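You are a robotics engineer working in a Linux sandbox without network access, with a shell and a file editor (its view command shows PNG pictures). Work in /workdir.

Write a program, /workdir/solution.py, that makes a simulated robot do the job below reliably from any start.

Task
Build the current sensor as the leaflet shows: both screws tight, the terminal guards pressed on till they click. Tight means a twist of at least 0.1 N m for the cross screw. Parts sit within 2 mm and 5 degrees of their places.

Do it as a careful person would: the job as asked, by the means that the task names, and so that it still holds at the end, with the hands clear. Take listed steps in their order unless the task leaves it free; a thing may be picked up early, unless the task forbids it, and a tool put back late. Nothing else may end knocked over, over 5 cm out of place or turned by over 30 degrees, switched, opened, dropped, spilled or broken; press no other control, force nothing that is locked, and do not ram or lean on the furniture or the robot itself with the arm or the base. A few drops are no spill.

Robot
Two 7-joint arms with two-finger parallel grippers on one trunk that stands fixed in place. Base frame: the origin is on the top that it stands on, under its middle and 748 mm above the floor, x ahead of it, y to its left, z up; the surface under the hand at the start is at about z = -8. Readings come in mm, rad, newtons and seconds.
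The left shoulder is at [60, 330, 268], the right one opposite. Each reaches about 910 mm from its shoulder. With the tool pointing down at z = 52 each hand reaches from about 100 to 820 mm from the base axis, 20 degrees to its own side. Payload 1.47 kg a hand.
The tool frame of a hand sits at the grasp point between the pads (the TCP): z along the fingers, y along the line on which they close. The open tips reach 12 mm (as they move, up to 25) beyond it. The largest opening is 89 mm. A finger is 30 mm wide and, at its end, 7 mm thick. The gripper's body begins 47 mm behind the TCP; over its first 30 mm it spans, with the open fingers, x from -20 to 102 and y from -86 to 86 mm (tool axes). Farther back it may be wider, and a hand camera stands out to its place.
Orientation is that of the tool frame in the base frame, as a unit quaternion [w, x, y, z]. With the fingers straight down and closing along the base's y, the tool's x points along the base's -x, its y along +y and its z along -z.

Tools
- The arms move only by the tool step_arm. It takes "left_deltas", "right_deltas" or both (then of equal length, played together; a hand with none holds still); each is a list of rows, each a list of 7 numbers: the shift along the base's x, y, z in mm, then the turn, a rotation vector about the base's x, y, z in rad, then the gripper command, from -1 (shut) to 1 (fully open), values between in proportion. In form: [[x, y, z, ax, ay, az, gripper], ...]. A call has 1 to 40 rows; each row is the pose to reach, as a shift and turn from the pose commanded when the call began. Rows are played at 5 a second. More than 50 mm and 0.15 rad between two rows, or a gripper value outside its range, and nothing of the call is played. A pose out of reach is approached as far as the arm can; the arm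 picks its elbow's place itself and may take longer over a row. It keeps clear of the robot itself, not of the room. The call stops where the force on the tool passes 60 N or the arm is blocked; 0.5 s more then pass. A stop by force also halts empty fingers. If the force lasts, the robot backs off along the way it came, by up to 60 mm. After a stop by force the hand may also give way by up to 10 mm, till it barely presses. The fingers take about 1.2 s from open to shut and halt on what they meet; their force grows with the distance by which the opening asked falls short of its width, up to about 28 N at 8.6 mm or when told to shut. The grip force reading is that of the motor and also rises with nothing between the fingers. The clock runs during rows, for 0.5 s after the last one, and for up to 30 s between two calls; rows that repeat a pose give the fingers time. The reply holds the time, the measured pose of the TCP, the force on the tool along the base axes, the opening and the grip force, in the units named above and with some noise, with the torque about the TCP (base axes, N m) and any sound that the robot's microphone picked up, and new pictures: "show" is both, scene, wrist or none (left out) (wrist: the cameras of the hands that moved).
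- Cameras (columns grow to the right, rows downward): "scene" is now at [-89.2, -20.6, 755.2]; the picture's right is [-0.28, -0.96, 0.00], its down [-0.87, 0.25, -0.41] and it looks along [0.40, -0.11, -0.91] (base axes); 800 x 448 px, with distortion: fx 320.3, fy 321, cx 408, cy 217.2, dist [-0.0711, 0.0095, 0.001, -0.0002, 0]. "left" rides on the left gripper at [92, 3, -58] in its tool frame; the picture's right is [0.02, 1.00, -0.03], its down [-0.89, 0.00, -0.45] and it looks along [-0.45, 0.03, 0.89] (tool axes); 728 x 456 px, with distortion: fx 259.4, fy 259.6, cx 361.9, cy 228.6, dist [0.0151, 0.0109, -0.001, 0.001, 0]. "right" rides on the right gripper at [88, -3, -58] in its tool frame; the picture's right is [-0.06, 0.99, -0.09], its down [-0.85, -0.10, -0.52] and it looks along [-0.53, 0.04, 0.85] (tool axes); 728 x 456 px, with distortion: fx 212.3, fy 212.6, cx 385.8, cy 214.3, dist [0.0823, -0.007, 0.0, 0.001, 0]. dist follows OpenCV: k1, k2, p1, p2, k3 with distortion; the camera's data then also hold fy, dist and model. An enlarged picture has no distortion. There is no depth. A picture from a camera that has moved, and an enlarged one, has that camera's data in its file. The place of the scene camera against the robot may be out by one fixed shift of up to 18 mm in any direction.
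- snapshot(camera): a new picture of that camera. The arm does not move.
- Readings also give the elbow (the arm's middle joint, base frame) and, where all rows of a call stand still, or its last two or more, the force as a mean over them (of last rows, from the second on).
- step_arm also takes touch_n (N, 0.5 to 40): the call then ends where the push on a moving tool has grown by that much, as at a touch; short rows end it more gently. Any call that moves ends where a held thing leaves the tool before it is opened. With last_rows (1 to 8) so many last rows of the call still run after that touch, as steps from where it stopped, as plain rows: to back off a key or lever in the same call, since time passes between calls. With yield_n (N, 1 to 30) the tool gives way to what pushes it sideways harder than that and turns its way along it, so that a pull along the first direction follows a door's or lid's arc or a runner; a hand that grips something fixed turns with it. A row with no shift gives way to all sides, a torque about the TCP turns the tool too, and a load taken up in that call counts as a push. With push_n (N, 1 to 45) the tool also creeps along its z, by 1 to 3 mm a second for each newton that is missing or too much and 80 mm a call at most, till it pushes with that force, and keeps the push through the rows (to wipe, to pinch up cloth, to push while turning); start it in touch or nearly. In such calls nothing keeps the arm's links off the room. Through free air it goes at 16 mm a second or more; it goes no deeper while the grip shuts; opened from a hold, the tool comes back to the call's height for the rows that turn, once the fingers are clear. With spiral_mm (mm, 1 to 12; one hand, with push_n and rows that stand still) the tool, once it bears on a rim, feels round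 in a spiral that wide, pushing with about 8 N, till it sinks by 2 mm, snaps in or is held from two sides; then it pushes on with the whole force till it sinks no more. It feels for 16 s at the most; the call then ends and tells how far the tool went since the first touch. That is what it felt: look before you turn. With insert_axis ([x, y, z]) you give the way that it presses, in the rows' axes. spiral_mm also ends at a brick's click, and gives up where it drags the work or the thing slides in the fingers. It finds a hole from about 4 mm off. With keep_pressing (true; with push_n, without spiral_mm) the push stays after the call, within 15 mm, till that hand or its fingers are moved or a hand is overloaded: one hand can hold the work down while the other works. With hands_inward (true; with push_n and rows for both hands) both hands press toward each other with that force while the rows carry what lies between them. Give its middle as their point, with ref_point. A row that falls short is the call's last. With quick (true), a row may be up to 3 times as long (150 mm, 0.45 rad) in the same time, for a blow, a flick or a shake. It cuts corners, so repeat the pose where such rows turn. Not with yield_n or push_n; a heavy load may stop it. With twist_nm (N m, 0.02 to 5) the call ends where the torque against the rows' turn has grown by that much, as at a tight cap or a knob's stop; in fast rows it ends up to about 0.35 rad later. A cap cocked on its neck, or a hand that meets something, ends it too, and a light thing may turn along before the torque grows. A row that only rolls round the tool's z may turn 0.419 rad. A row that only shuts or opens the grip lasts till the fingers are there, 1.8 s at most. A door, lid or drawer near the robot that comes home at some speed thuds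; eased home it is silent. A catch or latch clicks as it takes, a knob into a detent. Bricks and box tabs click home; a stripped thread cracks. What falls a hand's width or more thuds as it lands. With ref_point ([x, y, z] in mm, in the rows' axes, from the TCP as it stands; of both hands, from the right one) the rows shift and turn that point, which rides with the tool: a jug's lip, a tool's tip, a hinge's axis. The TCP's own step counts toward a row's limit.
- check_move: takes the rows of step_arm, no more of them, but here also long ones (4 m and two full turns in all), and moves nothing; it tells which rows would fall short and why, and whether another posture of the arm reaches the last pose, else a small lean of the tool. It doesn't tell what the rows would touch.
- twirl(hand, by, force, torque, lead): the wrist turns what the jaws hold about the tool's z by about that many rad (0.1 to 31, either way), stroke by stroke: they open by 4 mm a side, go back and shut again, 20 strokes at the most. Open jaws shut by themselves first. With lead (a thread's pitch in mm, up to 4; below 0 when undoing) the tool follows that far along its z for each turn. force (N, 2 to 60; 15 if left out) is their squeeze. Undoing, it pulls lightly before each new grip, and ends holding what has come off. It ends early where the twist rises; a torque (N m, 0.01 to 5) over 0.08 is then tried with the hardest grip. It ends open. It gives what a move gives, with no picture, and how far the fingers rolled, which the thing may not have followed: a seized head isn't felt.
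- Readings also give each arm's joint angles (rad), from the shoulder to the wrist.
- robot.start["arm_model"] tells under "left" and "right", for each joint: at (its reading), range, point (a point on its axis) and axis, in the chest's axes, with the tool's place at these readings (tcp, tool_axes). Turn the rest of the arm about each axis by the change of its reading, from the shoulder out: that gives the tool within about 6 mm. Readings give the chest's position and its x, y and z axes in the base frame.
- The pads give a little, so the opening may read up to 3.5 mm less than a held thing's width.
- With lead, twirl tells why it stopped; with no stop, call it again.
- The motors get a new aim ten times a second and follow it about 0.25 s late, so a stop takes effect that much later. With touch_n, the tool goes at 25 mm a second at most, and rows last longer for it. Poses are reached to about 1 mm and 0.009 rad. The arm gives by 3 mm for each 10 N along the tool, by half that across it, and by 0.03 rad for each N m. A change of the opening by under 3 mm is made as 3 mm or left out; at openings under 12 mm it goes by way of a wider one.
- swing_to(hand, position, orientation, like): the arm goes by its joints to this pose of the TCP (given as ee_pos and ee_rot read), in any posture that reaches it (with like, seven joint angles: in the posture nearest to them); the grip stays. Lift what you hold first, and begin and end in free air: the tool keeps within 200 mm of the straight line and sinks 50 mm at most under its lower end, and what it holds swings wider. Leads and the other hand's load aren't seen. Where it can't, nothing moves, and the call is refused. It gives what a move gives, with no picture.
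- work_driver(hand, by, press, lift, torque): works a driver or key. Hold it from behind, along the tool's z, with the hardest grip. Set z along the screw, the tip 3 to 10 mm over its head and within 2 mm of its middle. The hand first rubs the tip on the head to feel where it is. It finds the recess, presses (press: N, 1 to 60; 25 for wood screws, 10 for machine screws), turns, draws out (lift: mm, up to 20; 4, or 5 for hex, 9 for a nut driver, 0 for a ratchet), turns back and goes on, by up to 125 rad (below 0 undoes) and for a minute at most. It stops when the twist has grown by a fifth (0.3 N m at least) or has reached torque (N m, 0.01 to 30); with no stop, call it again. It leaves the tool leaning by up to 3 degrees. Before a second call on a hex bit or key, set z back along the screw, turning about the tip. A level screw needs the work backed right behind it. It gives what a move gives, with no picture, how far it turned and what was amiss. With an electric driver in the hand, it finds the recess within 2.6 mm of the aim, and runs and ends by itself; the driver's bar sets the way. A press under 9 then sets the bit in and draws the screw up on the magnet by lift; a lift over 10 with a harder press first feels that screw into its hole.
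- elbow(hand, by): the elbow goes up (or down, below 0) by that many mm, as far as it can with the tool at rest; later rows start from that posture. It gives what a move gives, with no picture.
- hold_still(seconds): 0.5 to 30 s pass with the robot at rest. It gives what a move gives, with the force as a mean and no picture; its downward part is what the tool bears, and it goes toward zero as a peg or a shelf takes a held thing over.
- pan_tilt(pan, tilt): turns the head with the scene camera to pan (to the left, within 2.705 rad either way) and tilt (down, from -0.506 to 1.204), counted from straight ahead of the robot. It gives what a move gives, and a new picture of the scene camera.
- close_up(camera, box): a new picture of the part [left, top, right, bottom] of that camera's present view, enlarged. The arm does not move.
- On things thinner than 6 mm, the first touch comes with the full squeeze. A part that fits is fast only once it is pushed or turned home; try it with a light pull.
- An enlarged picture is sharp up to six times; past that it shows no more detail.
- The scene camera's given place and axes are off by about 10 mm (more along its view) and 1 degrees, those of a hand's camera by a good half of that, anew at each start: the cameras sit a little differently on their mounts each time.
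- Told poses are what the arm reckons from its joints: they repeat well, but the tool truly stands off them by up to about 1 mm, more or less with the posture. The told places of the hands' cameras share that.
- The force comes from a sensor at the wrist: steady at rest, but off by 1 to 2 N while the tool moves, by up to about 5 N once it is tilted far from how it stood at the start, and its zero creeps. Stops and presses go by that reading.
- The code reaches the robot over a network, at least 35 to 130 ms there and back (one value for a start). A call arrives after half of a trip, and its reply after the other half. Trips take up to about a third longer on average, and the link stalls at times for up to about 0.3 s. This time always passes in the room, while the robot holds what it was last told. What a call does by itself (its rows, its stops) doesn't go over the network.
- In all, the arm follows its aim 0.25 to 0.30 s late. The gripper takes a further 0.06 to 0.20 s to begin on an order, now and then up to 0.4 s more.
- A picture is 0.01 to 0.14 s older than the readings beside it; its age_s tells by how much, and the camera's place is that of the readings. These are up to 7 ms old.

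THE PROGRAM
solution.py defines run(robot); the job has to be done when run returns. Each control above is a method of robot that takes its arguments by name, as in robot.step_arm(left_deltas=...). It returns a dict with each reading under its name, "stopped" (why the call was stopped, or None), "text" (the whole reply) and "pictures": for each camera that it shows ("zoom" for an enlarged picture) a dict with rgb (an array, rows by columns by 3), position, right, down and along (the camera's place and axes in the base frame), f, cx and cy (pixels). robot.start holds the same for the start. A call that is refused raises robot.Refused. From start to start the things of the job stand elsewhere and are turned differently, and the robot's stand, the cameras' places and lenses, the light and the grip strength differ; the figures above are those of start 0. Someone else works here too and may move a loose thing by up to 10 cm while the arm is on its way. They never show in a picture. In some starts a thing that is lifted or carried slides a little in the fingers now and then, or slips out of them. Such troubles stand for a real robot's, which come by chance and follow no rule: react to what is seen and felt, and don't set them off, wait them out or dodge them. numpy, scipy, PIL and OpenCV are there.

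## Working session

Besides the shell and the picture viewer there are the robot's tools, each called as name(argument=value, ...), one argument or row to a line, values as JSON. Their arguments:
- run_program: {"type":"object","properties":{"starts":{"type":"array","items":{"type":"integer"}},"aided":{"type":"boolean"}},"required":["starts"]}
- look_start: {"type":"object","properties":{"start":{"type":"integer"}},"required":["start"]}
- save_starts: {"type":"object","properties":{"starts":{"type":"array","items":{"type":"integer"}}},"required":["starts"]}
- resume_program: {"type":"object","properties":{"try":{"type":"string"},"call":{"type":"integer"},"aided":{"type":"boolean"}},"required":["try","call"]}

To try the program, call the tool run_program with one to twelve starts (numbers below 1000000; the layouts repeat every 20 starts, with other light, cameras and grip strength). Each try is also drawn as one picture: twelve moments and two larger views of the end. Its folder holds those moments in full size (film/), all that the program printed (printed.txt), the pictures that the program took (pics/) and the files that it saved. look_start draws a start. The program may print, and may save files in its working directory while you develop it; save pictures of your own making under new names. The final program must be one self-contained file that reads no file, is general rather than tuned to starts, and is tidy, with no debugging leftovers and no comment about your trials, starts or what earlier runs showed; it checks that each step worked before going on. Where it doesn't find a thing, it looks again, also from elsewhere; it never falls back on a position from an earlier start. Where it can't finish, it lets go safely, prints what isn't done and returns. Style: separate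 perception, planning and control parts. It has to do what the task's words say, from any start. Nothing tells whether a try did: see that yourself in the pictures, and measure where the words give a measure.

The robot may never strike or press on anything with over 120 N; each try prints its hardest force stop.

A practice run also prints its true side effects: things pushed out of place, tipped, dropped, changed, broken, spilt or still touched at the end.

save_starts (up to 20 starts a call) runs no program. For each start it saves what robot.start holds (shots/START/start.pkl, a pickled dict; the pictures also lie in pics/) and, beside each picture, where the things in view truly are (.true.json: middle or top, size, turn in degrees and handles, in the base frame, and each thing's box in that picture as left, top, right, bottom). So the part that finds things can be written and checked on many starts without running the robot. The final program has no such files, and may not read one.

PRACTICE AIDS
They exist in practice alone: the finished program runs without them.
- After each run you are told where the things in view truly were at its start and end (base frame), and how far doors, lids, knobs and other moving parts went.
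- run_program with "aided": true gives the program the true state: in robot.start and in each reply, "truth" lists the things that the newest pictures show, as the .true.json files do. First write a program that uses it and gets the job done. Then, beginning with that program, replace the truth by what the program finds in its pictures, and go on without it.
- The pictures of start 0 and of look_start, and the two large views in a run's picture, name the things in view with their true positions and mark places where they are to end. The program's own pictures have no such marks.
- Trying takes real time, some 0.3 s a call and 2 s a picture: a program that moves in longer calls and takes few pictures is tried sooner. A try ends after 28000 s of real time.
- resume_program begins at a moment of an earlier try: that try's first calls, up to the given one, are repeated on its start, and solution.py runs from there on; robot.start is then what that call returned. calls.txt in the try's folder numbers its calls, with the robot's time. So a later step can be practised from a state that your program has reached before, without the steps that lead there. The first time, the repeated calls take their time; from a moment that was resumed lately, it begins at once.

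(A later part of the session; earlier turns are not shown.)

```bash
cd /workdir && cat src/44_grasps.py src/17_kinds.py src/18_world.py
```

```text
# ----------------------------------------------------------------------------------------------
# Planning: where the parts go and how they are held
# ----------------------------------------------------------------------------------------------

class Stage:
    """One step of the leaflet: the seats in the base, and how far over its seat a part first meets a guide."""

    def __init__(self, kind, places, entry, yaw=0.0, touch=5.0):
        self.kind, self.places, self.entry, self.yaw, self.touch = kind, np.array(places, float), entry, yaw, touch

    def seat(self, number, scale):
        return pose(self.places[number] * scale, rot(self.yaw * EZ))


WIDEST = 60.0
PHASES = (0, -PITCH, PITCH)
BAR_TOP, HOOD_TOP = PEDESTAL_Z + BAR_THICKNESS, TOWER_Z + HOOD_PAD
STAGES = (Stage(CORE, [(x, 0, FLOOR_Z) for x in PHASES], 4.5),
          Stage(BAR, [(x, 0, PEDESTAL_Z) for x in PHASES], 16.0, QUARTER),
          Stage(BLOCK, [(x, 0, BAR_TOP) for x in PHASES], 12.5),
          Stage(BOARD, [(0, 0, LEDGE_Z)], 6.0),
          Stage(HOOD, [(0, 0, HOOD_TOP - HOOD_HEIGHT)], 19.0),
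          Stage(SCREW, [(k * SCREW_X, 0, TOWER_Z + SHANK) for k in SIGNS], HOOD_PAD, touch=3.0),
          Stage(GUARD, [(0, k * STUD_Y, STUD_Z - 2) for k in SIGNS], 2.0))


class Hold:
    """A way to hold a thing: the fingertips' pose in its frame, its width there, and how it can be laid down."""

    def __init__(self, tips, width, cost=0.0, rest=None):
        self.tool = tips @ pose((0, 0, -tip_reach(width)))
        self.width, self.cost, self.rest = width, cost, rest


def fitting_holds(thing, scale):
    """The holds in which a part can be put into the base."""
    width, both_ways = np.ptp(thing.shape.bounds[:, 1]), (0, np.pi)
    if thing.kind is CORE:
        return [Hold(tool_down((0, 0, z), yaw), width, cost) for z, cost in ((11, 0), (15.5, 1)) for yaw in both_ways]
    if thing.kind is BAR:
        return [Hold(tool_down((-x * scale * np.cos(yaw), 0, z), yaw), width, 0.1 * abs(x - 34) + z)
                for x in (27, 34, 42, 50) for z in (-1, 0.4) for yaw in both_ways]
    if thing.kind is BLOCK:
        return [Hold(tool_down((0, 0, z), yaw), width, cost) for z, cost in ((3, 0), (7, 1)) for yaw in both_ways]
    if thing.kind is BOARD:
        return [Hold(tool_down((0, CONNECTOR_Y * scale, 6), yaw), 2 * CONNECTOR_RADIUS * scale, 1 - np.sin(yaw))
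                for yaw in np.arange(8) * np.pi / 4]
    if thing.kind is HOOD:
        return [Hold(tool_down((x, 0, 11), yaw), width, 0.04 * abs(x)) for x in (0, -20, 20) for yaw in both_ways]
    if thing.kind is SCREW:
        return [Hold(tool_down((0, 0, 1.5 * scale), 0, SCREW_LEAN) @ pose((11.3, 0, 5.4 * scale - 0.4)), width)]
    return [Hold(tool_down((x, 0, GUARD_HEIGHT * scale - 4), yaw), width, 0.05 * abs(x))
            for x in (0, -15, 15) for yaw in both_ways]


def finger_ends(width, spare):
    """Points round the ends of the fingers, from the middle between the tips."""
    arc = [(k * (12 + 4 * np.sin(a)), 4 * np.cos(a) - 4) for k in SIGNS for a in np.linspace(0, QUARTER, 4)]
    return np.array([(x, k * (width / 2 + spare + 7), z) for x, z in arc for k in SIGNS])


def cross_section(thing, across):
    """Points on the face that a pad meets when it comes along this axis."""
    if thing.kind is SCREW:
        return np.array([HEAD_HEIGHT / 3 * EZ])
    middle = thing.shape.bounds.mean(0)
    grid = np.array(box_corners(*(np.arange(low + 1, high, 2) for low, high in thing.shape.bounds.T)))
    face = grid[(grid @ across > (grid @ across).max() - 1) & (thing.shape.distance(grid) < 0)]
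    return face - np.outer((face - middle) @ across, across)


def quarter_turns(thing, up):
    """How often a thing with this side up must be tipped in the hand till it is upright."""
    wanted = max(((thing.kind.rest @ same)[2, :3] for same in thing.kind.symmetries), key=lambda v: v @ up)
    width = np.ptp(thing.shape.bounds, axis=0) @ np.abs(np.cross(up, wanted))
    return 0 if up @ wanted > 0.9 else 1 if up @ wanted > -0.5 and width < WIDEST else 2


def landings(thing, across, up):
    """The ways to let go of a thing that is held along an axis: on a face or tipped toward it; each with a cost."""
    def rest(top):
        return pose(rotation=np.array([np.cross(across, top), across, top]))

    found = []
    for top in [thing.kind.rest[2, :3]] if thing.kind.round else [v for v in AXES if v @ across == 0 and v @ up > -0.5]:
        cost = 5 * quarter_turns(thing, top)
        if cost and thing.kind is BAR:
            found += [(1, turn(k * 0.4 * EX) @ rest(top)) for k in SIGNS if top[1]]
            continue
        found.append((cost, rest(top)))
        if top @ up < 0.3 and thing.kind.small:
            found.append((cost + 1, rest(rot(1.12 * unit(np.cross(up, top))) @ up)))
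    return found


def rough_holds(thing, table):
    """Holds by any two faces, to lay a thing down elsewhere and, if it has tumbled, more nearly upright."""
    size, up = np.ptp(thing.shape.bounds, axis=0), thing.pose[2, :3]
    corners, holds = np.vstack(thing.shape.corners), []
    for across in (EY, -EY) if thing.kind.round else AXES:
        width, down = abs(size @ across), unit(across * (across @ up) - up)
        if abs(across @ up) > 0.72 or width > WIDEST:
            continue
        face, along = cross_section(thing, across), np.cross(across, down)
        middle, length = (face.min(0) + face.max(0)) / 2, np.ptp(face @ along)
        slides = np.linspace(-1, 1, 7 if length > 50 else 5)
        for (cost, rest), slide, pitch in itertools.product(landings(thing, across, -down), slides, (0, -0.5, 0.5, 1.05)):
            tips = pose(middle, np.column_stack([along, across, down]) @ rot(pitch * EY))
            tips = shifted(tips, slide * (max(length / 2 - 7, 0) * along + 11.3 * tips[:3, 0]))
            top, ends = rest[2, :3], apply(tips, finger_ends(width, 5))
            if not -0.65 < np.arctan2(tips[:3, 0] @ top, -tips[:3, 2] @ top) < 1.15:
                continue
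            floors = (up, table - thing.pose[2, 3]), (top, (corners @ top).min())
            deepest = min(7, *(((ends @ v).min() - floor) / max(-tips[:3, 2] @ v, 0.1) for v, floor in floors))
            for less in (0.2, 4, 8, 12):
                T = backed(tips, less - deepest)
                under_pad = box_distance(apply(inverse(T), face), (-12, -99, -99), (12, 99, -4)) < 2.5
                if under_pad.sum() >= min(len(face), 8):
                    holds.append(Hold(T, width, cost + 1.5 * abs(slide) + abs(pitch) + 0.3 * less, rest))
    return holds


def nose_holds(scale):
    """Holds across the front of the screwdriver's handle, with the camera toward the tip."""
    return [Hold(turn(roll * EZ) @ turn(-QUARTER * EY) @ tool_down((14 * scale, 0, 15 * abs(roll) - 10), np.pi),
                 26 * scale, 5 * abs(roll)) for roll in (0, -0.3, 0.3)]


def rear_hold(scale, side):
    """The hold of the screwdriver from behind."""
    return Hold(tool_down((0, 0, 55 * scale), -side * QUARTER), 28.4 * scale)


def meeting_pose(side):
    """The screwdriver's pose when it changes hands; its handle leans toward this side."""
    return pose((340, 0, 200), rot(EZ * side * (QUARTER + 0.3)) @ rot(0.5 * EY))


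@functools.lru_cache(None)
def finger_points(width, opening):
    """Points on the fingers and their links, both at the opening and shut on the width."""
    return np.vstack([surface_points(box, 3.5 if k < 4 else 10) for gap in (width, opening)
                      for k, box in enumerate(hand_boxes(gap)[:6])])


def finger_room(world, tool, width, opening, skip):
    """The least distance of the fingers from the things round them; the tips may just touch what lies below."""
    points = apply(tool, finger_points(round(width), round(opening))) + 1.3 * EZ
    points = points[points[:, 2] < world.table + 75]
    return min([t.shape.distance(apply(inverse(t.pose), points)).min(initial=99)
                for t in world.near(tool[:3, 3], 70, skip)], default=99)


def standoff(world, tool, opening, thing):
    """How far back along its fingers the hand can go from this pose without meeting the room."""
    distances, hand = np.arange(0, 131, 10), hand_points(round(opening), 17.0)
    points = carried([backed(tool, d) for d in distances], hand)
    free = np.min([mast_distance(points), column_distance(points), world.backdrop_distance(points)], (0, 2)) > 6
    if not free[0] or world.distance(points[0, hand[:, 2] < -25], [thing]).min() < 2:
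        return 0
    return distances[np.append(free, False).argmin() - 1]


class Plan:
    """Which arm takes which thing in which hold, the place to which it brings it, and the tool's way there."""

    def __init__(self, arm, thing, hold, opening, cost=0.0, place=None, way=()):
        self.arm, self.thing, self.hold, self.opening = arm, thing, hold, opening
        self.cost, self.place, self.way = cost, place, way

    @property
    def tool(self):
        return self.thing.pose @ self.hold.tool


def cheapest(plans):
    return min((plan for plan in plans if plan and plan.cost < np.inf), key=lambda plan: plan.cost, default=None)


def burdens(world, thing):
    """The loose things that lie on this one."""
    def lies_on(other):
        points = apply(inverse(thing.pose) @ other.pose, other.shape.points)
        over = points[box_distance(points[:, :2], *thing.shape.bounds[:, :2]) < -2]
        return len(over) > 8 and over[:, 2].mean() > thing.shape.corners[0][:, 2].max() + 1

    return [t for t in world.near(thing.centre, thing.radius, [thing]) if t.kind in (BAR, GUARD, BOARD, HOOD)
            and t.seat is None and t.pose[2, 3] > world.table + 0.8 and lies_on(t)]


def free_holds(world, thing, holds):
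    """The best of the holds for which the hand has room, each with a cost and an opening."""
    found = []
    for hold in sorted(holds, key=lambda h: h.cost):
        tool = thing.pose @ hold.tool
        lowest = apply(tool, finger_ends(hold.width, 2) + tip_reach(hold.width) * EZ)[:, 2].min()
        if lowest < world.table - 0.9 or sum(norm(rotvec(inverse(h.tool) @ hold.tool)) < 0.1 for _, h, _ in found) > 2:
            continue
        room, spare = max((min(finger_room(world, tool, hold.width, hold.width + 2 * spare, [thing]), spare), spare)
                          for spare in (2.5, 5) if hold.width + 2 * spare > 12)
        distance = standoff(world, tool, hold.width + 2 * spare, thing) if room > 0.8 else 0
        if distance >= 50:
            found.append((hold.cost + 5 / room + 0.01 * (130 - distance), hold, hold.width + 2 * spare))
    return sorted(found, key=first)


def plan_carrying(planners, world, thing, holds, places):
    """The best plan to take a thing in one of the holds to one of the places(planner, hold), or None."""
    best = Plan(None, thing, None, 0, np.inf)
    for (cost, hold, opening), (arm, planner) in itertools.product(free_holds(world, thing, holds), planners.items()):
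        tool = thing.pose @ hold.tool
        cost += planner.effort(tool, 60) if cost + 3 < best.cost else np.inf
        if cost + 2.5 >= best.cost:
            continue
        loaded = planner.holding(hold.width, thing, inverse(hold.tool))
        goals = sorted(((cost + extra + planner.effort(place @ hold.tool, 50), place)
                        for extra, place in places(planner, hold)), key=first)
        for least, place in goals[:6]:
            if least + 2 < best.cost:
                strain, way = loaded.carriage(tool, place @ hold.tool)
                best = cheapest([best, Plan(arm, thing, hold, opening, least + 0.6 * strain, place, way)]) or best
    return cheapest([best])


def plan_fitting(planners, world, thing, seat):
    """The best plan to take a part and put it on its seat."""
    turns = [turn(k * np.pi / 8 * EZ) for k in range(16)] if thing.kind is SCREW else thing.kind.symmetries[:2]

    def has_room(tool, width):
        over_hood = apply(tool, hand_points(round(width) + 5, 5.0))
        over_hood = over_hood[over_hood[:, 2] > world.base.pose[2, 3] + HOOD_TOP * world.scale]
        return finger_room(world, tool, width, width + 3, [thing]) > -1.2 and all(
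            board.shape.distance(apply(inverse(board.pose), over_hood)).min() > 4 for board in world.fitted(BOARD))

    def seats(_, hold):
        places = [world.base.pose @ seat @ same for same in turns]
        return [(0, place) for place in places if has_room(place @ hold.tool, hold.width)]

    return plan_carrying(planners, world, thing, fitting_holds(thing, world.scale), seats)


def free_places(world, thing, hold):
    """Poses on free patches of the table in which the thing can be laid down from this hold, each with a cost."""
    spots = np.array(box_corners(np.arange(160, 541, 20), np.arange(-460, 461, 20), [world.table + 5]), float)
    others = [box_distance(apply(inverse(t.pose), spots), *t.shape.bounds) for t in world.things if t is not thing]
    tall = np.min([mast_distance(spots), column_distance(spots), world.backdrop_distance(spots)], 0)
    room = np.min([tall - 60, *others], 0) - thing.radius
    costs = np.linalg.norm(spots - thing.centre, axis=1) / 300 + np.abs(spots[:, 0] - 320) / 150 + np.maximum(45 - room, 0) / 6
    rest, places = thing.kind.rest if hold.rest is None else hold.rest, []
    yaw = heading(thing.pose @ hold.tool @ turn(QUARTER * EZ)) - heading(rest @ hold.tool @ turn(QUARTER * EZ))
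    for _ in range(5):
        spot, cost = spots[costs.argmin()], costs.min()
        costs[np.linalg.norm(spots - spot, axis=1) < 90] = np.inf
        for spin in (0, -0.8, 0.8, -1.6, 1.6):
            T = resting_pose(thing.kind, thing.shape, (0, rotvec(rest)), spot - 5 * EZ, yaw + spin)
            if standoff(world, T @ hold.tool, hold.width + 10, thing) >= 50:
                places.append((cost + 0.4 * abs(spin), T))
    return places


def plan_moving(planners, world, thing):
    """The best plan to lay a thing on a free patch of the table."""
    holds = nose_holds(world.scale) if thing.kind is DRIVER else rough_holds(thing, world.table)
    return plan_carrying(planners, world, thing, holds, lambda _, hold: free_places(world, thing, hold))


def plan_handing(planners, world, driver):
    """The best plan to bring the screwdriver to the other hand."""
    return plan_carrying(planners, world, driver, nose_holds(world.scale), lambda planner, _: [(0, meeting_pose(-planner.side))])


def plan_returning(planners, world, driver):
    """The best plan to bring the screwdriver to where it lay at first."""
    return plan_carrying(planners, world, driver, nose_holds(world.scale), lambda *_: [(0, world.homes[DRIVER])])


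def easiest(planners, tools):
    """Of the arms and the tool poses, the pair that is least awkward."""
    return min(itertools.product(planners, tools), key=lambda pair: planners[pair[0]].effort(pair[1], 40))
NONE = (0, 0)
HALF_TURN = turn(np.pi * EZ)


class Kind:
    """A kind of thing: its model, how it looks from above and how it may lie.

    A pattern lists frames round one middle: colour, weight, outer half sizes and inner half sizes.
    A rest is a height and a turn; odd rests are those of a thing that has tumbled.
    """

    def __init__(self, name, count, shape, pattern, rests=((0, (0, 0, 0)),), odd_rests=(), same=(HALF_TURN,), sized=True):
        self.name, self.count, self.shape, self.pattern, self.sized = name, count, shape, pattern, sized
        self.rests, self.odd_rests = rests, odd_rests
        self.colour = pattern[0][0]
        self.symmetries = [np.eye(4), *same]
        self.rest = turn(rests[0][1])
        self.small = np.ptp(shape.bounds, axis=0).max() < 40
        self.round = len(shape.rounds) > 0 and not shape.rounds[:, :2].any()


def rack_kind(name, half_span, half_length, height):
    rails = (half_span + 4, half_length), (half_span - 4, 99)
    pattern = (("light", 1.2, *rails), ("light", -0.6, (half_span - 8, half_length), (99, 8)),
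               ("light", -0.6, (half_span + 18, half_length + 14), (half_span + 10, half_length + 6)))
    return Kind(name, 1, rack_shape(half_span, half_length, height), pattern, sized=False)


SCREW_LEAN = 1.32
ON_OTHER_FACES = [(0, k * QUARTER * EX) for k in (1, 2)] + [(0, QUARTER * EY)]
CORE = Kind("core", 3, core_shape(),
            (("other", 1, (11, 8), NONE), ("other", -0.7, (31, 28), (23, 20)), ("blue", -1, (11, 8), NONE),
             ("warm", -1, (11, 8), NONE), ("light", -0.35, (11, 8), NONE)), odd_rests=ON_OTHER_FACES)
BAR = Kind("bar", 3, bar_shape(), (("warm", 1, (47, 5), NONE), ("warm", -0.6, (60, 15), (53, 10))),
           [(0, 0 * EY), (12, 0 * EY), (0, 0.13 * EY), (0, -0.13 * EY), (0, 0.21 * EY), (0, -0.21 * EY)],
           [(0, k * angle * EX) for k in SIGNS for angle in (0.6, 0.95)] + [(0, QUARTER * EX)],
           (HALF_TURN, turn(np.pi * EX), turn(np.pi * EY)))
BLOCK = Kind("sensing block", 3, block_shape(), (("blue", 1.1, (11, 9), NONE), ("blue", -1, (27, 25), (20, 18))),
             odd_rests=ON_OTHER_FACES)
BOARD = Kind("board", 1, board_shape(), (("laminate", 1.2, (60, 19), NONE), ("laminate", -1, (71, 29), (65, 23))),
             [(0, 0 * EY), (4, 0 * EY), (10, 0 * EY)] + [(0, k * v) for k in SIGNS for v in (0.1 * EY, 0.17 * EX)],
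             same=())
HOOD = Kind("hood", 1, hood_shape(), (("light", 1, (78, 24), NONE), ("light", -0.9, (100, 46), (92, 38))), same=())
SCREW = Kind("screw", 2, screw_shape(),
             (("other", 1.1, (4, 4), NONE), ("other", -0.8, (16, 16), (11, 11)), ("blue", -1, (4, 4), NONE),
              ("warm", -1, (4, 4), NONE)), [(0, SCREW_LEAN * EY)], [(0, np.pi * EY)], same=())
GUARD = Kind("terminal guard", 2, guard_shape(), (("warm", 1, (52, 6), NONE), ("warm", -0.6, (66, 19), (59, 13))),
             odd_rests=[(0, k * 0.11 * EY) for k in SIGNS] + [(10, 0 * EY)] + ON_OTHER_FACES[:2])
DRIVER = Kind("screwdriver", 1, driver_shape().scaled(0.99),
              (("dark", 0.5, (28, 11), NONE), ("warm", 0.7, (50, 8), (34, 99)), ("warm", -1, (25, 11), NONE)),
              [(0, QUARTER * EY)], same=())
HOLDER = Kind("screw holder", 1, holder_shape(), (("light", 1, (32, 12), NONE), ("light", -1.5, (47, 27), (40, 20))),
              sized=False)
KINDS = (rack_kind("bar rack", 28.1, 62.2, 12.0), rack_kind("board rack", 45.1, 20.0, 10.0), HOLDER, DRIVER,
         HOOD, BOARD, GUARD, BAR, BLOCK, CORE, SCREW)
FIXTURE_PATTERN = (("dark", 0.3, (78, 46), NONE), ("blue", -0.4, (78, 46), NONE), ("light", 0.25, (96, 62), (88, 54)),
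                   ("dark", -0.2, (96, 62), (88, 54)), ("blue", 0.45, (111, 60), (98, 60)),
                   ("blue", -0.3, (125, 80), (114, 72)))
CERTAIN, SURE, LIKELY, ODD_REST_DOUBT = 0.68, 0.55, 0.33, 0.12
CEILING = 880.0


class Thing:
    """A thing on the table: its kind, its model and the pose in which it was last seen."""

    def __init__(self, kind, shape, T, trust=1.0):
        self.kind, self.shape, self.pose, self.trust = kind, shape, T, trust
        self.seat = None
        self.secured = self.tight = False

    @property
    def centre(self):
        return apply(self.pose, np.mean(self.shape.bounds, 0))

    @property
    def radius(self):
        return norm(np.diff(self.shape.bounds, axis=0)) / 2

    @property
    def screen(self):
        return self.shape, self.pose


def box_distance(points, low, high):
    outside = np.maximum(np.subtract(low, points), points - high)
    return np.linalg.norm(np.maximum(outside, 0), axis=-1) + np.minimum(outside.max(-1), 0)


def post_distance(points, x, y, radius, top):
    return np.maximum(np.hypot(points[..., 0] - x, points[..., 1] - y) - radius, points[..., 2] - top)


def mast_distance(points):
    """How far points are from the mast that bears the scene camera, with its foot and bracket."""
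    lean = -0.14 * np.maximum(points[..., 2] - 100, 0)
    return np.min([post_distance(points, 0, 0, 50, 38), post_distance(points, 0, 0, 37, 100),
                   box_distance(points, (-105, -21, 80), (75, 21, 107)), post_distance(points, lean, 0, 28, 900),
                   np.linalg.norm(points - (-110, 0, 760), axis=-1) - 90], 0)


def column_distance(points, sides=SIGNS):
    """How far points are from the columns on which the arms stand."""
    return np.min([[post_distance(points, 60, 330 * k, 52, 330), post_distance(points, 60, 330 * k, 64, 25),
                    post_distance(points, -5, 330 * k, 45, 70),
                    box_distance(points, (-30, 330 * k - 66, -20), (137, 330 * k + 66, 0))] for k in sides], (0, 1))


class Backdrop:
    """The leaflet, the bins and the shelves behind the fixture, as a field of distances in the fixture's frame."""

    STEP, NEAREST, SHELVES = 10.0, 130.0, 430.0
    X, Y, Z = np.arange(-750, 751, STEP), np.arange(-100, 451, STEP), np.arange(-10, 401, STEP)

    def __init__(self, front=165.0, bins=False):
        """For each x, front tells at which y the table ends being free, and bins whether a bin stands there."""
        depth = self.Y - np.broadcast_to(front, self.X.shape)[:, None]
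        heights = np.where(np.reshape(bins, (-1, 1)), 100, np.minimum(1.5 * depth, 290))
        heights = np.where(self.Y >= self.SHELVES, 1e3, np.where(depth < 0, -99, heights))
        self.field = ndimage.distance_transform_edt(self.Z > heights[..., None], self.STEP) - 3

    def distance(self, points):
        cells = (np.reshape(points, (-1, 3)) - (self.X[0], self.Y[0], self.Z[0])) / self.STEP
        return ndimage.map_coordinates(self.field, cells.T, order=1, mode="nearest").reshape(np.shape(points)[:-1])


class World:
    """What is known about the table and the things on it."""

    def __init__(self):
        self.table = -5.0
        self.scale = 1.0
        self.fixture, self.base = Thing(None, fixture_shape(), np.eye(4)), Thing(None, base_shape(), np.eye(4))
        self.things = [self.fixture, self.base]
        self.backdrop = Backdrop()
        self.base_home, self.homes = None, {}
        self.surveyed = False
        self.empty_spots, self.strays = [], []

    def resize(self, scale):
        self.base.shape = self.base.shape.scaled(scale / self.scale)
        self.scale = scale

    def shape(self, kind):
        return kind.shape.scaled(self.scale if kind.sized else 1.0)

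    def loose(self, kind):
        return [thing for thing in self.things if thing.kind is kind and thing.seat is None]

    def fitted(self, kind=None):
        return [thing for thing in self.things if thing.seat is not None and kind in (None, thing.kind)]

    def fitted_at(self, kind, seat):
        return next((t for t in self.fitted(kind) if norm(t.seat[:2, 3] - seat[:2, 3]) < 5), None)

    def forget(self, thing):
        """Gives a thing up for lost; if that was close to the sensor, it may lie on it."""
        self.things.remove(thing)
        self.surveyed = False
        if self.on_fixture(thing.centre, 30):
            self.strays.append(thing)

    def take_note(self, found):
        """Adds things that were found; of each kind the likeliest stay."""
        found = [t for t in found if all(t.kind is not kind or norm((t.centre - spot)[:2]) > 12
                                         for kind, spot in self.empty_spots)]
        for kind in KINDS:
            known = [t for t in self.loose(kind) if all(norm(t.centre - f.centre) > 14 for f in found if f.kind is kind)]
            ranked = sorted(known + [t for t in found if t.kind is kind], key=lambda t: -t.trust)
            self.things = [t for t in self.things if t not in self.loose(kind)]
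            self.things += ranked[:kind.count - len(self.fitted(kind))]

    def on_fixture(self, point, margin=0.0):
        return (np.abs(apply(inverse(self.fixture.pose), point)) < self.fixture.shape.bounds[1] + margin)[:2].all()

    def near(self, point, reach, skip=()):
        return [t for t in self.things if t not in skip and norm(t.centre - point) < reach + t.radius]

    def move_base(self, T):
        self.base.pose = T
        for thing in self.fitted():
            thing.pose = T @ thing.seat

    def backdrop_distance(self, points):
        return self.backdrop.distance(apply(inverse(self.fixture.pose), points))

    def is_open(self, point):
        """Whether a part could lie at this point of the table."""
        point = np.append(point[:2], self.table)
        free = min(mast_distance(point), column_distance(point), self.backdrop_distance(point), point[0] + 40)
        return free > 3 and abs(apply(inverse(self.fixture.pose), point)[0]) < 620

    def room_distance(self, points):
        """How far points are from the table top and from all that is tall, but for the arms."""
        heights = points[..., 2]
        return np.min([heights - self.table, CEILING - heights, mast_distance(points), self.backdrop_distance(points)], 0)

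    def distance(self, points, skip=()):
        """How far points are from the room, the arms' columns and the boxes round the things."""
        found = np.minimum(self.room_distance(points), column_distance(points))
        low = points[..., 2] < self.table + 130
        for thing in self.things:
            if thing not in skip and low.any():
                local = apply(inverse(thing.pose), points[low])
                found[low] = np.minimum(found[low], box_distance(local, *thing.shape.bounds))
        return found
```

```bash
cd /workdir && cat src/28_track.py src/42_ways.py; cat dev/main1.py dev/dlib.py
```

```text
def screens_round(world, thing):
    return [t.screen for t in world.near(thing.centre, thing.radius + 25, [thing])]


def find_again(picture, thing, reach):
    """Looks for a resting thing within reach of its last pose, turned as it was."""
    crop = picture.cropped(apply(thing.pose, thing.shape.box), reach + 6)
    _, T = best_shift(crop, thing.shape, thing.pose, reach, spread=crop.spread(thing.centre, 1.3))
    _, T = swivelled(crop, thing.shape, T, 1.5 / thing.radius, 2, 0.5)
    lean = 0.04 if tilt(thing.pose) > 0.03 or len(thing.kind.rests) > 1 else 0.005
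    return fit_pose([crop], thing.shape, T, (4, 4, 50 * lean, lean, lean, 0.1), 1.5 if thing.kind.small else 2.5)


def intrusion(thing, T, world):
    """How deep the thing would stick in the table or in other things at this pose."""
    points = apply(T, np.vstack([thing.shape.points, [corners.mean(0) for corners in thing.shape.corners]]))
    sure = [t for t in world.near(points.mean(0), thing.radius, [thing]) if t.trust > SURE]
    return max(0, world.table - points[:, 2].min(), *(-t.shape.distance(apply(inverse(t.pose), points)).min() for t in sure))


def fit_resting(pictures, thing, T, world):
    """The exact pose of a resting thing near pose T; it lies flat on the table unless the pictures tell otherwise."""
    screens = screens_round(world, thing)
    fit = fit_pose(pictures, thing.shape, T, (3, 3, 3, 0.1, 0.1, 0.1), 1.8, screens)
    flat = flattened(thing.kind, thing.shape, fit.pose, world.table, pictures[0].eye)
    if flat is not None:
        lying = fit_pose(pictures, thing.shape, flat, (3, 3, 0.3, 0, 0, 0.1), 1.1, screens)
        lying.merit += 0.05
        fit = likeliest([fit, lying])
    fit.pose = unrolled(thing.kind, fit.pose)
    fit.merit -= 0.15 * np.clip(intrusion(thing, fit.pose, world) - 1.2, 0, 3)
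    return fit


def find_on_table(pictures, thing, world):
    """Finds a thing that lies on the table near its last pose, on whichever face."""
    kind = thing.kind
    fits = [fit_resting(pictures, thing, best_place(pictures, thing.shape, thing.pose, 8, 4)[1], world)]
    pixel = pictures[0].project(apply(thing.pose, pattern_middle(kind, thing.shape)))
    for rests in (kind.rests, *([rest] for rest in kind.odd_rests)):
        T = best_fit(pictures[:1], kind, world, pixel, bearing(thing), rests, screens_round(world, thing), 13).pose
        fits.append(fit_resting(pictures, thing, T, world))
        fits[-1].merit += 0.02 * (rests is kind.rests)
    return likeliest(fits)


def find_anyhow(pictures, thing, world, reach):
    """Finds a thing that lies in any way, also tipped or on other things, within reach of its last place."""
    random, kind, shape = np.random.default_rng(0), thing.kind, thing.shape
    rests, guesses = [*kind.rests, *kind.odd_rests], []
    heights = (8, 45) if world.on_fixture(thing.centre) else (0, 14)
    for _ in range(2000):
        yaw = random.uniform(0, 2 * np.pi) if kind.small else np.pi * random.integers(2) + random.normal(0, reach / 100)
        lean = rot(random.normal(0, random.uniform(0, min(16 / thing.radius, 0.5)), 3) * (1, 1, 0))
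        rest = 0, rotvec(lean @ rot(rests[random.integers(len(rests))][1]))
        T = resting_pose(kind, shape, rest, (world.table + random.uniform(*heights)) * EZ, bearing(thing) + yaw)
        middle = apply(T, shape.bounds.mean(0))
        T = shifted(T, pictures[0].at_height(pictures[0].project(thing.centre), middle[2]) - middle)
        guesses.append(best_shift(pictures[0], shape, T, reach, spread=pictures[0].spread(thing.centre, 2)))

    def rated(T, depth):
        score, T = best_place(pictures, shape, T, 3, depth)
        return score - 0.03 * np.clip(intrusion(thing, T, world) - 1.5, 0, 3), T

    def jolted(T, size):
        return rated(swung(T, apply(T, shape.bounds.mean(0)), T[:3, :3] @ random.normal(0, size / girths)), 5)

    girths = np.sqrt(thing.radius ** 2 - np.ptp(shape.bounds, axis=0) ** 2 / 4)
    guesses = [rated(T, 15) for _, T in [(1, thing.pose), *best_of(guesses, 150)]]
    for count, size in ((40, 2.5), (24, 1.8), (14, 1.2), (8, 0.8)):
        guesses = best_of(guesses, count)
        for _ in range(8):
            guesses = [max(guess, jolted(guess[1], size), key=first) for guess in guesses]
    return likeliest(fit_resting(pictures, thing, T, world) for _, T in guesses)


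def find_resting(pictures, thing, world, reach):
    """Finds a resting thing in close pictures from several places."""
    fit = find_on_table(pictures, thing, world)
    if fit.support < 0.82 or world.on_fixture(thing.centre):
        fit.merit += 0.03
        other = find_anyhow(pictures, thing, world, reach)
        log('anyhow', *[(round(f.support, 2), round(f.merit, 2), f.pose[:3, 3], round(np.degrees(tilt(f.pose)))) for f in (fit, other)])  # DEV
        fit = likeliest([fit, other])
    return fit


def find_in_hand(pictures, thing, tool):
    """The pose of a thing between the pads, where it can slide and swivel."""
    frame = tool @ pose((0, 0, 20))
    spin = 0.1 if thing.kind in (BOARD, SCREW) else 0.01
    snug = (0.1, 0.2, 0.1, 0.003, 0.003, spin) if thing.kind.small else (0.3, 0.3, 0.3, 0.005, 0.01, spin)
    fit = fit_pose(pictures, thing.shape, thing.pose, snug, 1.0, frame=frame)
    if fit.support > 0.72:
        return fit
    spreads, guesses = [p.spread(thing.centre, 1) for p in pictures], []
    downward = unit(tool[2, 1] * tool[:3, 1] - EZ)
    slides = np.vstack([np.outer(np.arange(-1, 13), way) for way in [tool[:3, 2], downward][:1 + (tool[2, 2] > -0.95)]])
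    swivels = np.arange(-10, 11) * min(0.05, 2 / thing.radius)
    for slide, swivel, twist in itertools.product(slides, swivels, np.arange(-2, 3) * 0.025 if thing.kind is BOARD else [0]):
        T = shifted(frame @ turn((0, swivel, twist)) @ inverse(frame) @ thing.pose, slide)
        guesses.append((sum(best_shift(p, thing.shape, T, 0, spread=s)[0] for p, s in zip(pictures, spreads)), T))
    slid = max((fit_pose(pictures, thing.shape, T, (0.5, 0.3, 1, 0.005, 0.05, spin), 1.5, frame=frame)
                for _, T in best_of(guesses, 4)), key=lambda f: f.support)
    log('slid?', fit.support, slid.support)  # DEV
    return slid if slid.support > np.clip(0.78, fit.support + 0.07, fit.support + 0.2) else fit


def find_base_again(picture, world):
    """The pose of the base, which has some play in the fixture; a hood that sits on it counts with it."""
    base, height = world.base, world.base_home[2, 3]
    shape, screens = base.shape, screens_round(world, base)
    for hood in world.fitted(HOOD):
        if hood.secured:
            shape, screens = shape.joined(hood.shape, hood.seat[:3, 3]), [s for s in screens if s[0] is not hood.shape]

    def refined(T):
        fit = fit_pose([picture], shape, T, (2, 2, 0.3, 0.002, 0.002, 0.02), 1.5, screens)
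        if abs(fit.pose[2, 3] - height) < 1.3:
            return fit
        return fit_pose([picture], shape, shifted(T, (height - T[2, 3]) * EZ), (2, 2, 0, 0, 0, 0.02), 1.5, screens)

    fits = [refined(base.pose)]
    if fits[0].support < 0.62:
        spread = picture.spread(base.centre, 1)
        fits.append(refined(max((best_shift(picture, shape, base.pose @ turn(spin * EZ), 10, screens, spread)
                                 for spin in np.linspace(-0.07, 0.07, 11)), key=first)[1]))
    return max(fits, key=lambda fit: fit.support)


def triangulate(pictures, shape, guess, anchor, reach, screens=()):
    """Finds a round shape that points at anchor, near a guessed point: in one picture, then along that ray in the other."""
    def pointing(point):
        return pose(point, rot(np.cross(EZ, unit(anchor - point))))

    spreads = [p.spread(guess, 0.6) for p in pictures]
    point = best_shift(pictures[0], shape, pointing(guess), reach, screens, spreads[0])[1][:3, 3]
    ray = unit(point - pictures[0].eye)
    guesses = [pointing(point + ray * (depth + (guess - point) @ ray)) for depth in np.arange(-reach, reach, 0.5)]
    T = max(guesses, key=lambda T: best_shift(pictures[1], shape, T, 0, spread=spreads[1])[0] - 0.01 * norm(T[:3, 3] - guess))
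    return fit_pose(pictures, shape, T, (1, 1, 1, 0.02, 0.02, 0), 1.2, screens, pose(T[:3, 3]))


def screw_hole(screw, world):
    return apply(world.base.pose, (*screw.seat[:2, 3], HOOD_TOP * world.scale))


def find_standing_screw(pictures, screw, world):
    """Fits a screw that stands in its hole; also gives the height of its head over the hood."""
    hole = screw_hole(screw, world)
    fit = max((fit_pose(pictures, screw.shape, pose(hole + height * EZ), (1, 1, 1, 0.02, 0.02, 0), 1.5,
                        screens_round(world, screw)) for height in range(7)), key=lambda f: f.support)
    return fit, fit.pose[2, 3] - hole[2]


def find_screw(pictures, screw, world, tip):
    """Fits a screw under the screwdriver's tip; also gives the height of its head over the hood."""
    hole, screens = screw_hole(screw, world), [t.screen for t in world.fitted(HOOD)] + [(tip_shape(), tip)]
    fit = max((triangulate(pictures, screw.shape, hole + height * EZ, hole + 1e4 * EZ, 9, screens)
               for height in (0, 4)), key=lambda f: f.support)
    return fit, fit.pose[2, 3] - hole[2]


def find_tip(pictures, guess, tool, scale):
    """Fits the shaft of the held screwdriver, which may have slid or swivelled between the pads."""
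    return triangulate(pictures, tip_shape().scaled(scale), guess, tool[:3, 3], 22)
LIFT = 30.0


def backed(tool, distance):
    return tool @ pose((0, 0, -distance))


def surface_points(box, spacing):
    axes = [np.linspace(a, b, int(np.ceil((b - a) / spacing)) + 1) for a, b in box]
    grid = np.array(box_corners(*axes))
    low, high = np.transpose(box)
    return grid[((grid == low) | (grid == high)).any(1)]


@functools.lru_cache(None)
def hand_points(gap, spacing=34.0):
    return np.vstack([surface_points(box, spacing) for box in hand_boxes(gap)])


def carried(poses, points):
    """The points, given in the tool frame, for each of the tool poses."""
    poses = np.reshape(poses, (-1, 4, 4))
    return points @ poses[:, :3, :3].transpose(0, 2, 1) + poses[:, None, :3, 3]


def blend(start, end, step=40.0, spin=0.14, extra_turn=0.0):
    """Poses in even steps from start (left out) to end; extra_turn is added to the turn about the vertical."""
    w, *_, z = Rotation.from_matrix(end[:3, :3] @ start[:3, :3].T).as_quat(scalar_first=True)
    twist = wrap(2 * np.arctan2(z, w))
    lean = rotvec(rot(-twist * EZ) @ end[:3, :3] @ start[:3, :3].T)
    twist += extra_turn
    shift = end[:3, 3] - start[:3, 3]
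    count = int(max(norm(shift) / step, np.hypot(twist, norm(lean)) / spin)) + 1
    return [pose(start[:3, 3] + f * shift, rot(f * twist * EZ) @ rot(f * lean) @ start[:3, :3])
            for f in np.arange(1, count + 1) / count]


class Planner:
    """Finds postures and free ways for one arm."""

    EASY = np.array([0.7, -0.2, -0.3, 2.2, -0.1, 1.0, 0.0])
    WEIGHTS = np.array([0.25, 0.3, 0.25, 0.1, 0.2, 0.1, 0.06])
    SEEDS = np.array([(q1, -0.3, q3, 2.4, q5, q6, q7) for q1, q3 in ((-0.6, 0), (0.6, 0), (1.8, 0), (1.5, -1), (0, 1))
                      for q5, q6 in ((0, 1), (1.6, 1.2), (-1.6, 1.2), (0, -0.7), (2.9, -0.7), (-2.9, -0.7))
                      for q7 in (-1.6, 1.6)])
    RADII = np.array([70, 68, 62, 66, 66, 54, 48, 46, 46, 46, 58, 46, 44, 42])
    MARGIN, HOPELESS = 12.0, 9.0
    PARKED = np.array([1.3, -0.9, -1.1, 2.3, -0.7, 1.5, 0.6])

    def __init__(self, chain, world):
        self.chain, self.world = chain, world
        self.side = int(np.sign(chain.shoulder[1]))
        self.hand = hand_points(FULL_GAP)
        self.skip = ()
        self.other = np.zeros((0, 4))
        self.home = tool_down((310, 410 * self.side, 320), 0.0)
        self.home_posture = chain.solve(self.home, self.PARKED)[0][0]
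        self.setbacks = []

    def holding(self, gap, thing=None, T=None):
        """The planner for a hand that is this far open and holds a thing at pose T."""
        planner = copy.copy(self)
        planner.hand, planner.skip = hand_points(round(gap)), (thing,)
        if thing:
            planner.hand = np.vstack([planner.hand, apply(T, surface_points(thing.shape.bounds.T, 15))])
        return planner

    def links(self, q):
        """Tool poses and the centres of balls that cover the links."""
        T, points, axes = self.chain.forward(q)
        shoulder, top, elbow, wrist, flange = (points[:, i] for i in (1, 2, 3, 4, 6))
        forearm = axes[:, 4] * np.sign(((wrist - elbow) * axes[:, 4]).sum(1, keepdims=True))
        balls = [shoulder + f * (top - shoulder) for f in (0, 0.3, 0.6, 0.85)] + [elbow]
        balls += [wrist - d * forearm for d in (280, 225, 170, 115, 60, 0)]
        return T, np.stack(balls + [flange - d * T[:, :3, 2] for d in (105, 60, 15)], 1)

    def body(self, q):
        """The whole arm in one posture as balls (centre, radius), for the other arm to keep clear of."""
        T, balls = self.links(q)
        hand = np.array([(0, 0, -110, 62), (0, 45, -45, 48), (0, -45, -45, 48), (0, 0, 0, 50), (80, 0, -80, 42)])
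        return np.vstack([np.column_stack([balls[0], self.RADII]),
                          np.column_stack([apply(T[0], hand[:, :3]), hand[:, 3]])])

    def from_other(self, points):
        gaps = cdist(points.reshape(-1, 3), self.other[:, :3]) - self.other[:, 3]
        return gaps.min(1, initial=1e3).reshape(points.shape[:-1])

    def arm_room(self, q):
        """For each posture, the least distance of the links from the room, the other arm and the own hand."""
        T, balls = self.links(q)
        outer = np.min([self.world.room_distance(balls), balls[..., 2] - self.world.table - 35,
                        self.from_other(balls), column_distance(balls, [-self.side])], 0) - self.RADII
        wrist = column_distance(balls[:, 7:], [self.side]) - self.RADII[7:] + 6
        hand = carried(T, self.hand[::3])
        own = np.linalg.norm(hand[:, :, None] - balls[:, None, :9], axis=3) - self.RADII[:9]
        return np.min([outer.min(1), wrist.min(1), own.min((1, 2))], 0)

    def hand_room(self, poses):
        """For each tool pose, the least distance of the hand and its load from anything else."""
        points = carried(poses, self.hand)
        return np.minimum(self.world.distance(points, self.skip), self.from_other(points)).min(1)

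    def strain(self, q):
        """How awkward postures are."""
        spare = np.minimum(q - self.chain.low, self.chain.high - q)
        return ((q - self.EASY) ** 2 * self.WEIGHTS + 3 * np.maximum(1 - spare / 0.4, 0) ** 2).sum(-1)

    def postures(self, poses):
        """Postures for the first pose from which the tool gets through the others, and their strains; best first."""
        q, there = self.chain.solve(poses[-1], self.SEEDS)
        q, strain = q[there], np.zeros(there.sum())
        for T in poses[::-1]:
            if len(q):
                before, (q, there) = q, self.chain.solve(T, q, 8)
                there &= (self.arm_room(q) > 4) & (np.abs(q - before).max(1) < 1.1)
                q, strain = q[there], np.maximum(strain, self.strain(q))[there]
        order = np.argsort(strain)
        return q[order], strain[order]

    def effort(self, tool, distance):
        """How awkward it is to come down to this pose; poses at which the arm had trouble count for more."""
        gaps = [(weight, *difference(tool, T)) for weight, T in self.setbacks]
        troubles = sum(weight if norm(spin) < 0.3 else 0.5 for weight, shift, spin in gaps if norm(shift) < 25)
        if troubles >= self.HOPELESS or self.from_other(carried(shifted(tool, distance * EZ), self.hand)).min() < 0:
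            return np.inf
        return min(self.postures([shifted(tool, distance * EZ), tool])[1], default=np.inf) + troubles

    def carriage(self, start, end):
        """The easiest way of a load between two tool poses that needs no change of posture: its strain and its poses."""
        ways = [[start, *way[::2], way[-1], end] for way in self.routes(backed(start, LIFT), shifted(end, 35 * EZ))]
        return min(((min(self.postures(way)[1], default=np.inf) + 0.06 * len(way), way) for way in ways),
                   key=first, default=(np.inf, []))

    def follow(self, q, poses):
        """The postures in which the arm passes the poses, or None if it can't."""
        path = [q]
        for T in poses:
            solved, there = self.chain.solve(T, path[-1], 6, 0.03)
            if not there[0] or np.abs(solved[0] - path[-1]).max() > 0.6:
                return None
            path.append(solved[0])
        room = self.arm_room(path)
        return np.array(path[1:]) if room.min() > min(2, room[0] - 2) else None

    def routes(self, start, end):
        """Free ways of the tool, each up, across and down, the low and direct ones first."""
        ends = np.array([start, end])
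        need = np.minimum(self.hand_room(ends) - 1, self.MARGIN)
        heights = carried(ends, self.hand)[..., 2].min(1) - self.world.table
        twist = wrap(heading(end @ inverse(start)))
        levels = (0, 25, 36, 48, 60, 72, 85, 110, 160, 230)[2 * (norm(end[:2, 3] - start[:2, 3]) > 90):]
        for extra_turn in (0, -2 * np.pi * np.sign(twist)):
            for detour in (None, (300, 150 * self.side)):
                for level in levels:
                    up, over = (shifted(T, EZ * max(level - h, 0)) for T, h in zip(ends, heights))
                    across = blend(up, over, 20 if detour else 40, 0.07 if detour else 0.14, extra_turn)
                    if detour:
                        bow = np.append(detour - (up[:2, 3] + over[:2, 3]) / 2, 0)
                        across = [shifted(T, bow * np.sin(np.pi * k / len(across))) for k, T in enumerate(across, 1)]
                    way = [start, *blend(start, up), *across, *blend(over, end)]
                    fine = np.array([T for a, b in zip(way, way[1:]) for T in blend(a, b, 14, 0.1)])
                    away = np.linalg.norm(fine[:, None, :3, 3] - ends[:, :3, 3], axis=2)
                    if (self.hand_room(fine) > np.minimum((need + 0.1 * np.maximum(away - 30, 0)).min(1),
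                                                          self.MARGIN)).all():
                        yield [T for a, b in zip(way, way[1:]) for T in blend(a, b, 45, 0.145)]
                        break

    def swing_is_free(self, a, b, need):
        """Whether the straight way between two postures is free and keeps close to the tool's straight line."""
        q = np.linspace(a, b, int(np.abs(b - a).max() / 0.08) + 3)
        T = self.chain.forward(q)[0]
        places = T[:, :3, 3]
        stray = cdist(places, np.linspace(places[0], places[-1], 20)).min(1).max()
        if stray > 160 or places[:, 2].min() < min(places[[0, -1], 2]) - 35:
            return False
        room = self.arm_room(q)
        return room.min() > min(8, room[0] - 1, room[-1] - 1) and self.hand_room(T).min() > need

    def swings(self, start, goal, random):
        """Postures that lead from start to goal by straight ways of the joints, or None."""
        need = min(2 * self.MARGIN, *self.hand_room(self.chain.forward([start, goal])[0]) - 3)
        trees = [[start]], [[goal]]
        if self.swing_is_free(start, goal, need):
            return [goal]
        for k in range(250):
            middle = start + random.uniform(0, 1, 7) * (goal - start)
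            middle += random.uniform(0, 0.6) * (self.EASY - middle) + random.normal(0, 0.25 + k / 400, 7)
            middle = np.clip(middle, self.chain.low + 0.15, self.chain.high - 0.15)
            if self.arm_room(middle)[0] < 20 or self.hand_room(self.chain.forward(middle)[0])[0] < 50:
                continue
            links = []
            for tree in trees:
                nearest = sorted(tree, key=lambda path: len(path) + norm(path[-1] - middle))[:3]
                link = next((path for path in nearest if self.swing_is_free(path[-1], middle, need)), None)
                if link:
                    links.append(link)
                    tree.append(link + [middle])
            if len(links) == 2:
                return links[0][1:] + [middle] + links[1][::-1]
        return None
exec(open('/workdir/dev/dlib.py').read())
RESUME=None
def run(robot):
    robot=Spy(robot); SPY.append(robot); todo=list(steps())
    if RESUME: rig,world=load_state(robot,glob.glob('/workdir/runs/%s*/state_%d.pkl'%RESUME)[0]); todo=todo[1:]
    else: world=World(); rig=Rig(robot,world)
    try: work(rig,world,todo)
    except Exception: log(traceback.format_exc()); print('CRASHED')
    log('END real',round(time.time()-robot.t0),'cpu',round(time.process_time()),'left',[n for n,_ in todo]); pickle.dump(KEPT,open('kept.pkl','wb'))
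# development harness: loads src, logs calls, keeps pictures
import builtins,glob,os,pickle,time,traceback,sys
for _f in sorted(glob.glob('/workdir/src/[0-9]*.py')): exec(compile(open(_f).read(),_f,'exec'))
np.set_printoptions(precision=2,suppress=True,linewidth=220)
_log=open('log.txt','w')
def log(*a): builtins.print(*a,file=_log,flush=True)
class Spy:
    def __init__(s,robot): s._r=robot; s.start=robot.start; s.Refused=robot.Refused; s.n=0; s.truth={}; s.t0=time.time()
    def __getattr__(s,name):
        f=getattr(s._r,name)
        def g(**kw):
            if time.time()-s.t0>LIMIT[0]: raise TimeoutError('real time')
            s.n+=1; side='left' if 'left_deltas' in kw else 'right' if 'right_deltas' in kw else kw.get('hand')
            short={k:(f'{len(v)}x{np.array(v[-1])}' if k.endswith('deltas') else np.array(v) if isinstance(v,list) else v) for k,v in kw.items() if k!='orientation'}
            short=' '.join(f'{k}={v}' for k,v in short.items())
            try: r=f(**kw)
            except s.Refused as e: log(f'  #{s.n} {name} {short} REFUSED {e}'); raise
            if name=='check_move': log(f'  #{s.n} {name} {short} {r["text"][:200]}')
            elif side and 't' in r:
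                extra=r['text'].split('head pan, tilt')[-1].split('\n',1)[1:]
                log(f'  #{s.n} t{r["t"]} {name} {short} -> {r[side+"_ee_pos"]} F{r[side+"_ft_force"]} M{r[side+"_moment"]} g{r[side+"_finger_gap"]}', np.array(r[side+'_joint angles']) if name=='swing_to' else '', ' | '.join(extra).replace('\n',' | ').replace('the force on the tool changed by as much as was asked; the commanded pose now lies on the row\'s line, as far along as the tool got','TOUCH')[:400],*[f'{k}={r[k]}' for k in r if 'sound' in k or 'heard' in k])
            else: log(f'  #{s.n} {name} {short}')
            s.last=r
            return r
        return g
def stash(p):
    os.makedirs('kept',exist_ok=True); path=os.path.abspath(f'kept/{len(KEPT)}.jpg'); cv2.imwrite(path,p.rgb[:,:,::-1],[cv2.IMWRITE_JPEG_QUALITY,97,cv2.IMWRITE_JPEG_SAMPLING_FACTOR,cv2.IMWRITE_JPEG_SAMPLING_FACTOR_444]); return path
def pack(p,**kw): return dict(rgb=stash(p),f=p.focal[0],fy=p.focal[1],cx=p.centre[0],cy=p.centre[1],dist=p.dist,camera=p.camera,name=p.name,hands=[(sh.gap,T) for sh,T in p.screens],**kw)
KEPT=[]; SPY=[]; LIMIT=[3000]
def keep(pictures,label,**kw):
    for p in pictures: KEPT.append(pack(p,label=label,n=SPY[0].n,truth=SPY[0].last.get('truth'),**kw))
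def world_state(world):
    kn=lambda t: t.kind.name if t.kind else None
    return dict(more={k:getattr(world,k) for k in ('base_home','surveyed')},homes={k.name:v for k,v in world.homes.items()},table=world.table,scale=world.scale,things=[(kn(t),{k:v for k,v in t.__dict__.items() if k not in('kind','shape')}) for t in world.things])
def save_state(rig,world,name):
    st=dict(n=SPY[0].n,backdrop=world.backdrop.__dict__,**world_state(world),
      cams=[(c.told,c.error) for c in (rig.scene,*[a.camera for a in rig.arms])],opening=[a.opening for a in rig.arms],start={k:v for k,v in SPY[0].start.items()})
    pickle.dump(st,open(f'state_{name}.pkl','wb'))
def load_state(robot,path):
    st=pickle.load(open(path,'rb')); now=robot.start; robot.start=st['start']; robot.n=st['n']; world=World(); rig=Rig(robot,world)
    world.__dict__.update(st.get('more',{})); world.table=st['table']; world.resize(st['scale']); world.backdrop.__dict__.update(st['backdrop'])
    for i,(k,d) in enumerate(st['things']):
        if i>1: kind=next(x for x in KINDS if x.name==k); world.things.append(Thing(kind,world.shape(kind),None))
        world.things[i].__dict__.update(d)
    world.homes={k:st['homes'][k.name] for k in KINDS if k.name in st['homes']}
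    for c,(t,e) in zip((rig.scene,*[a.camera for a in rig.arms]),st['cams']): c.told,c.error=t,e
    for a,o in zip(rig.arms,st['opening']): a.opening=o
    rig.call('hold_still',seconds=0.5)
    return rig,world
```

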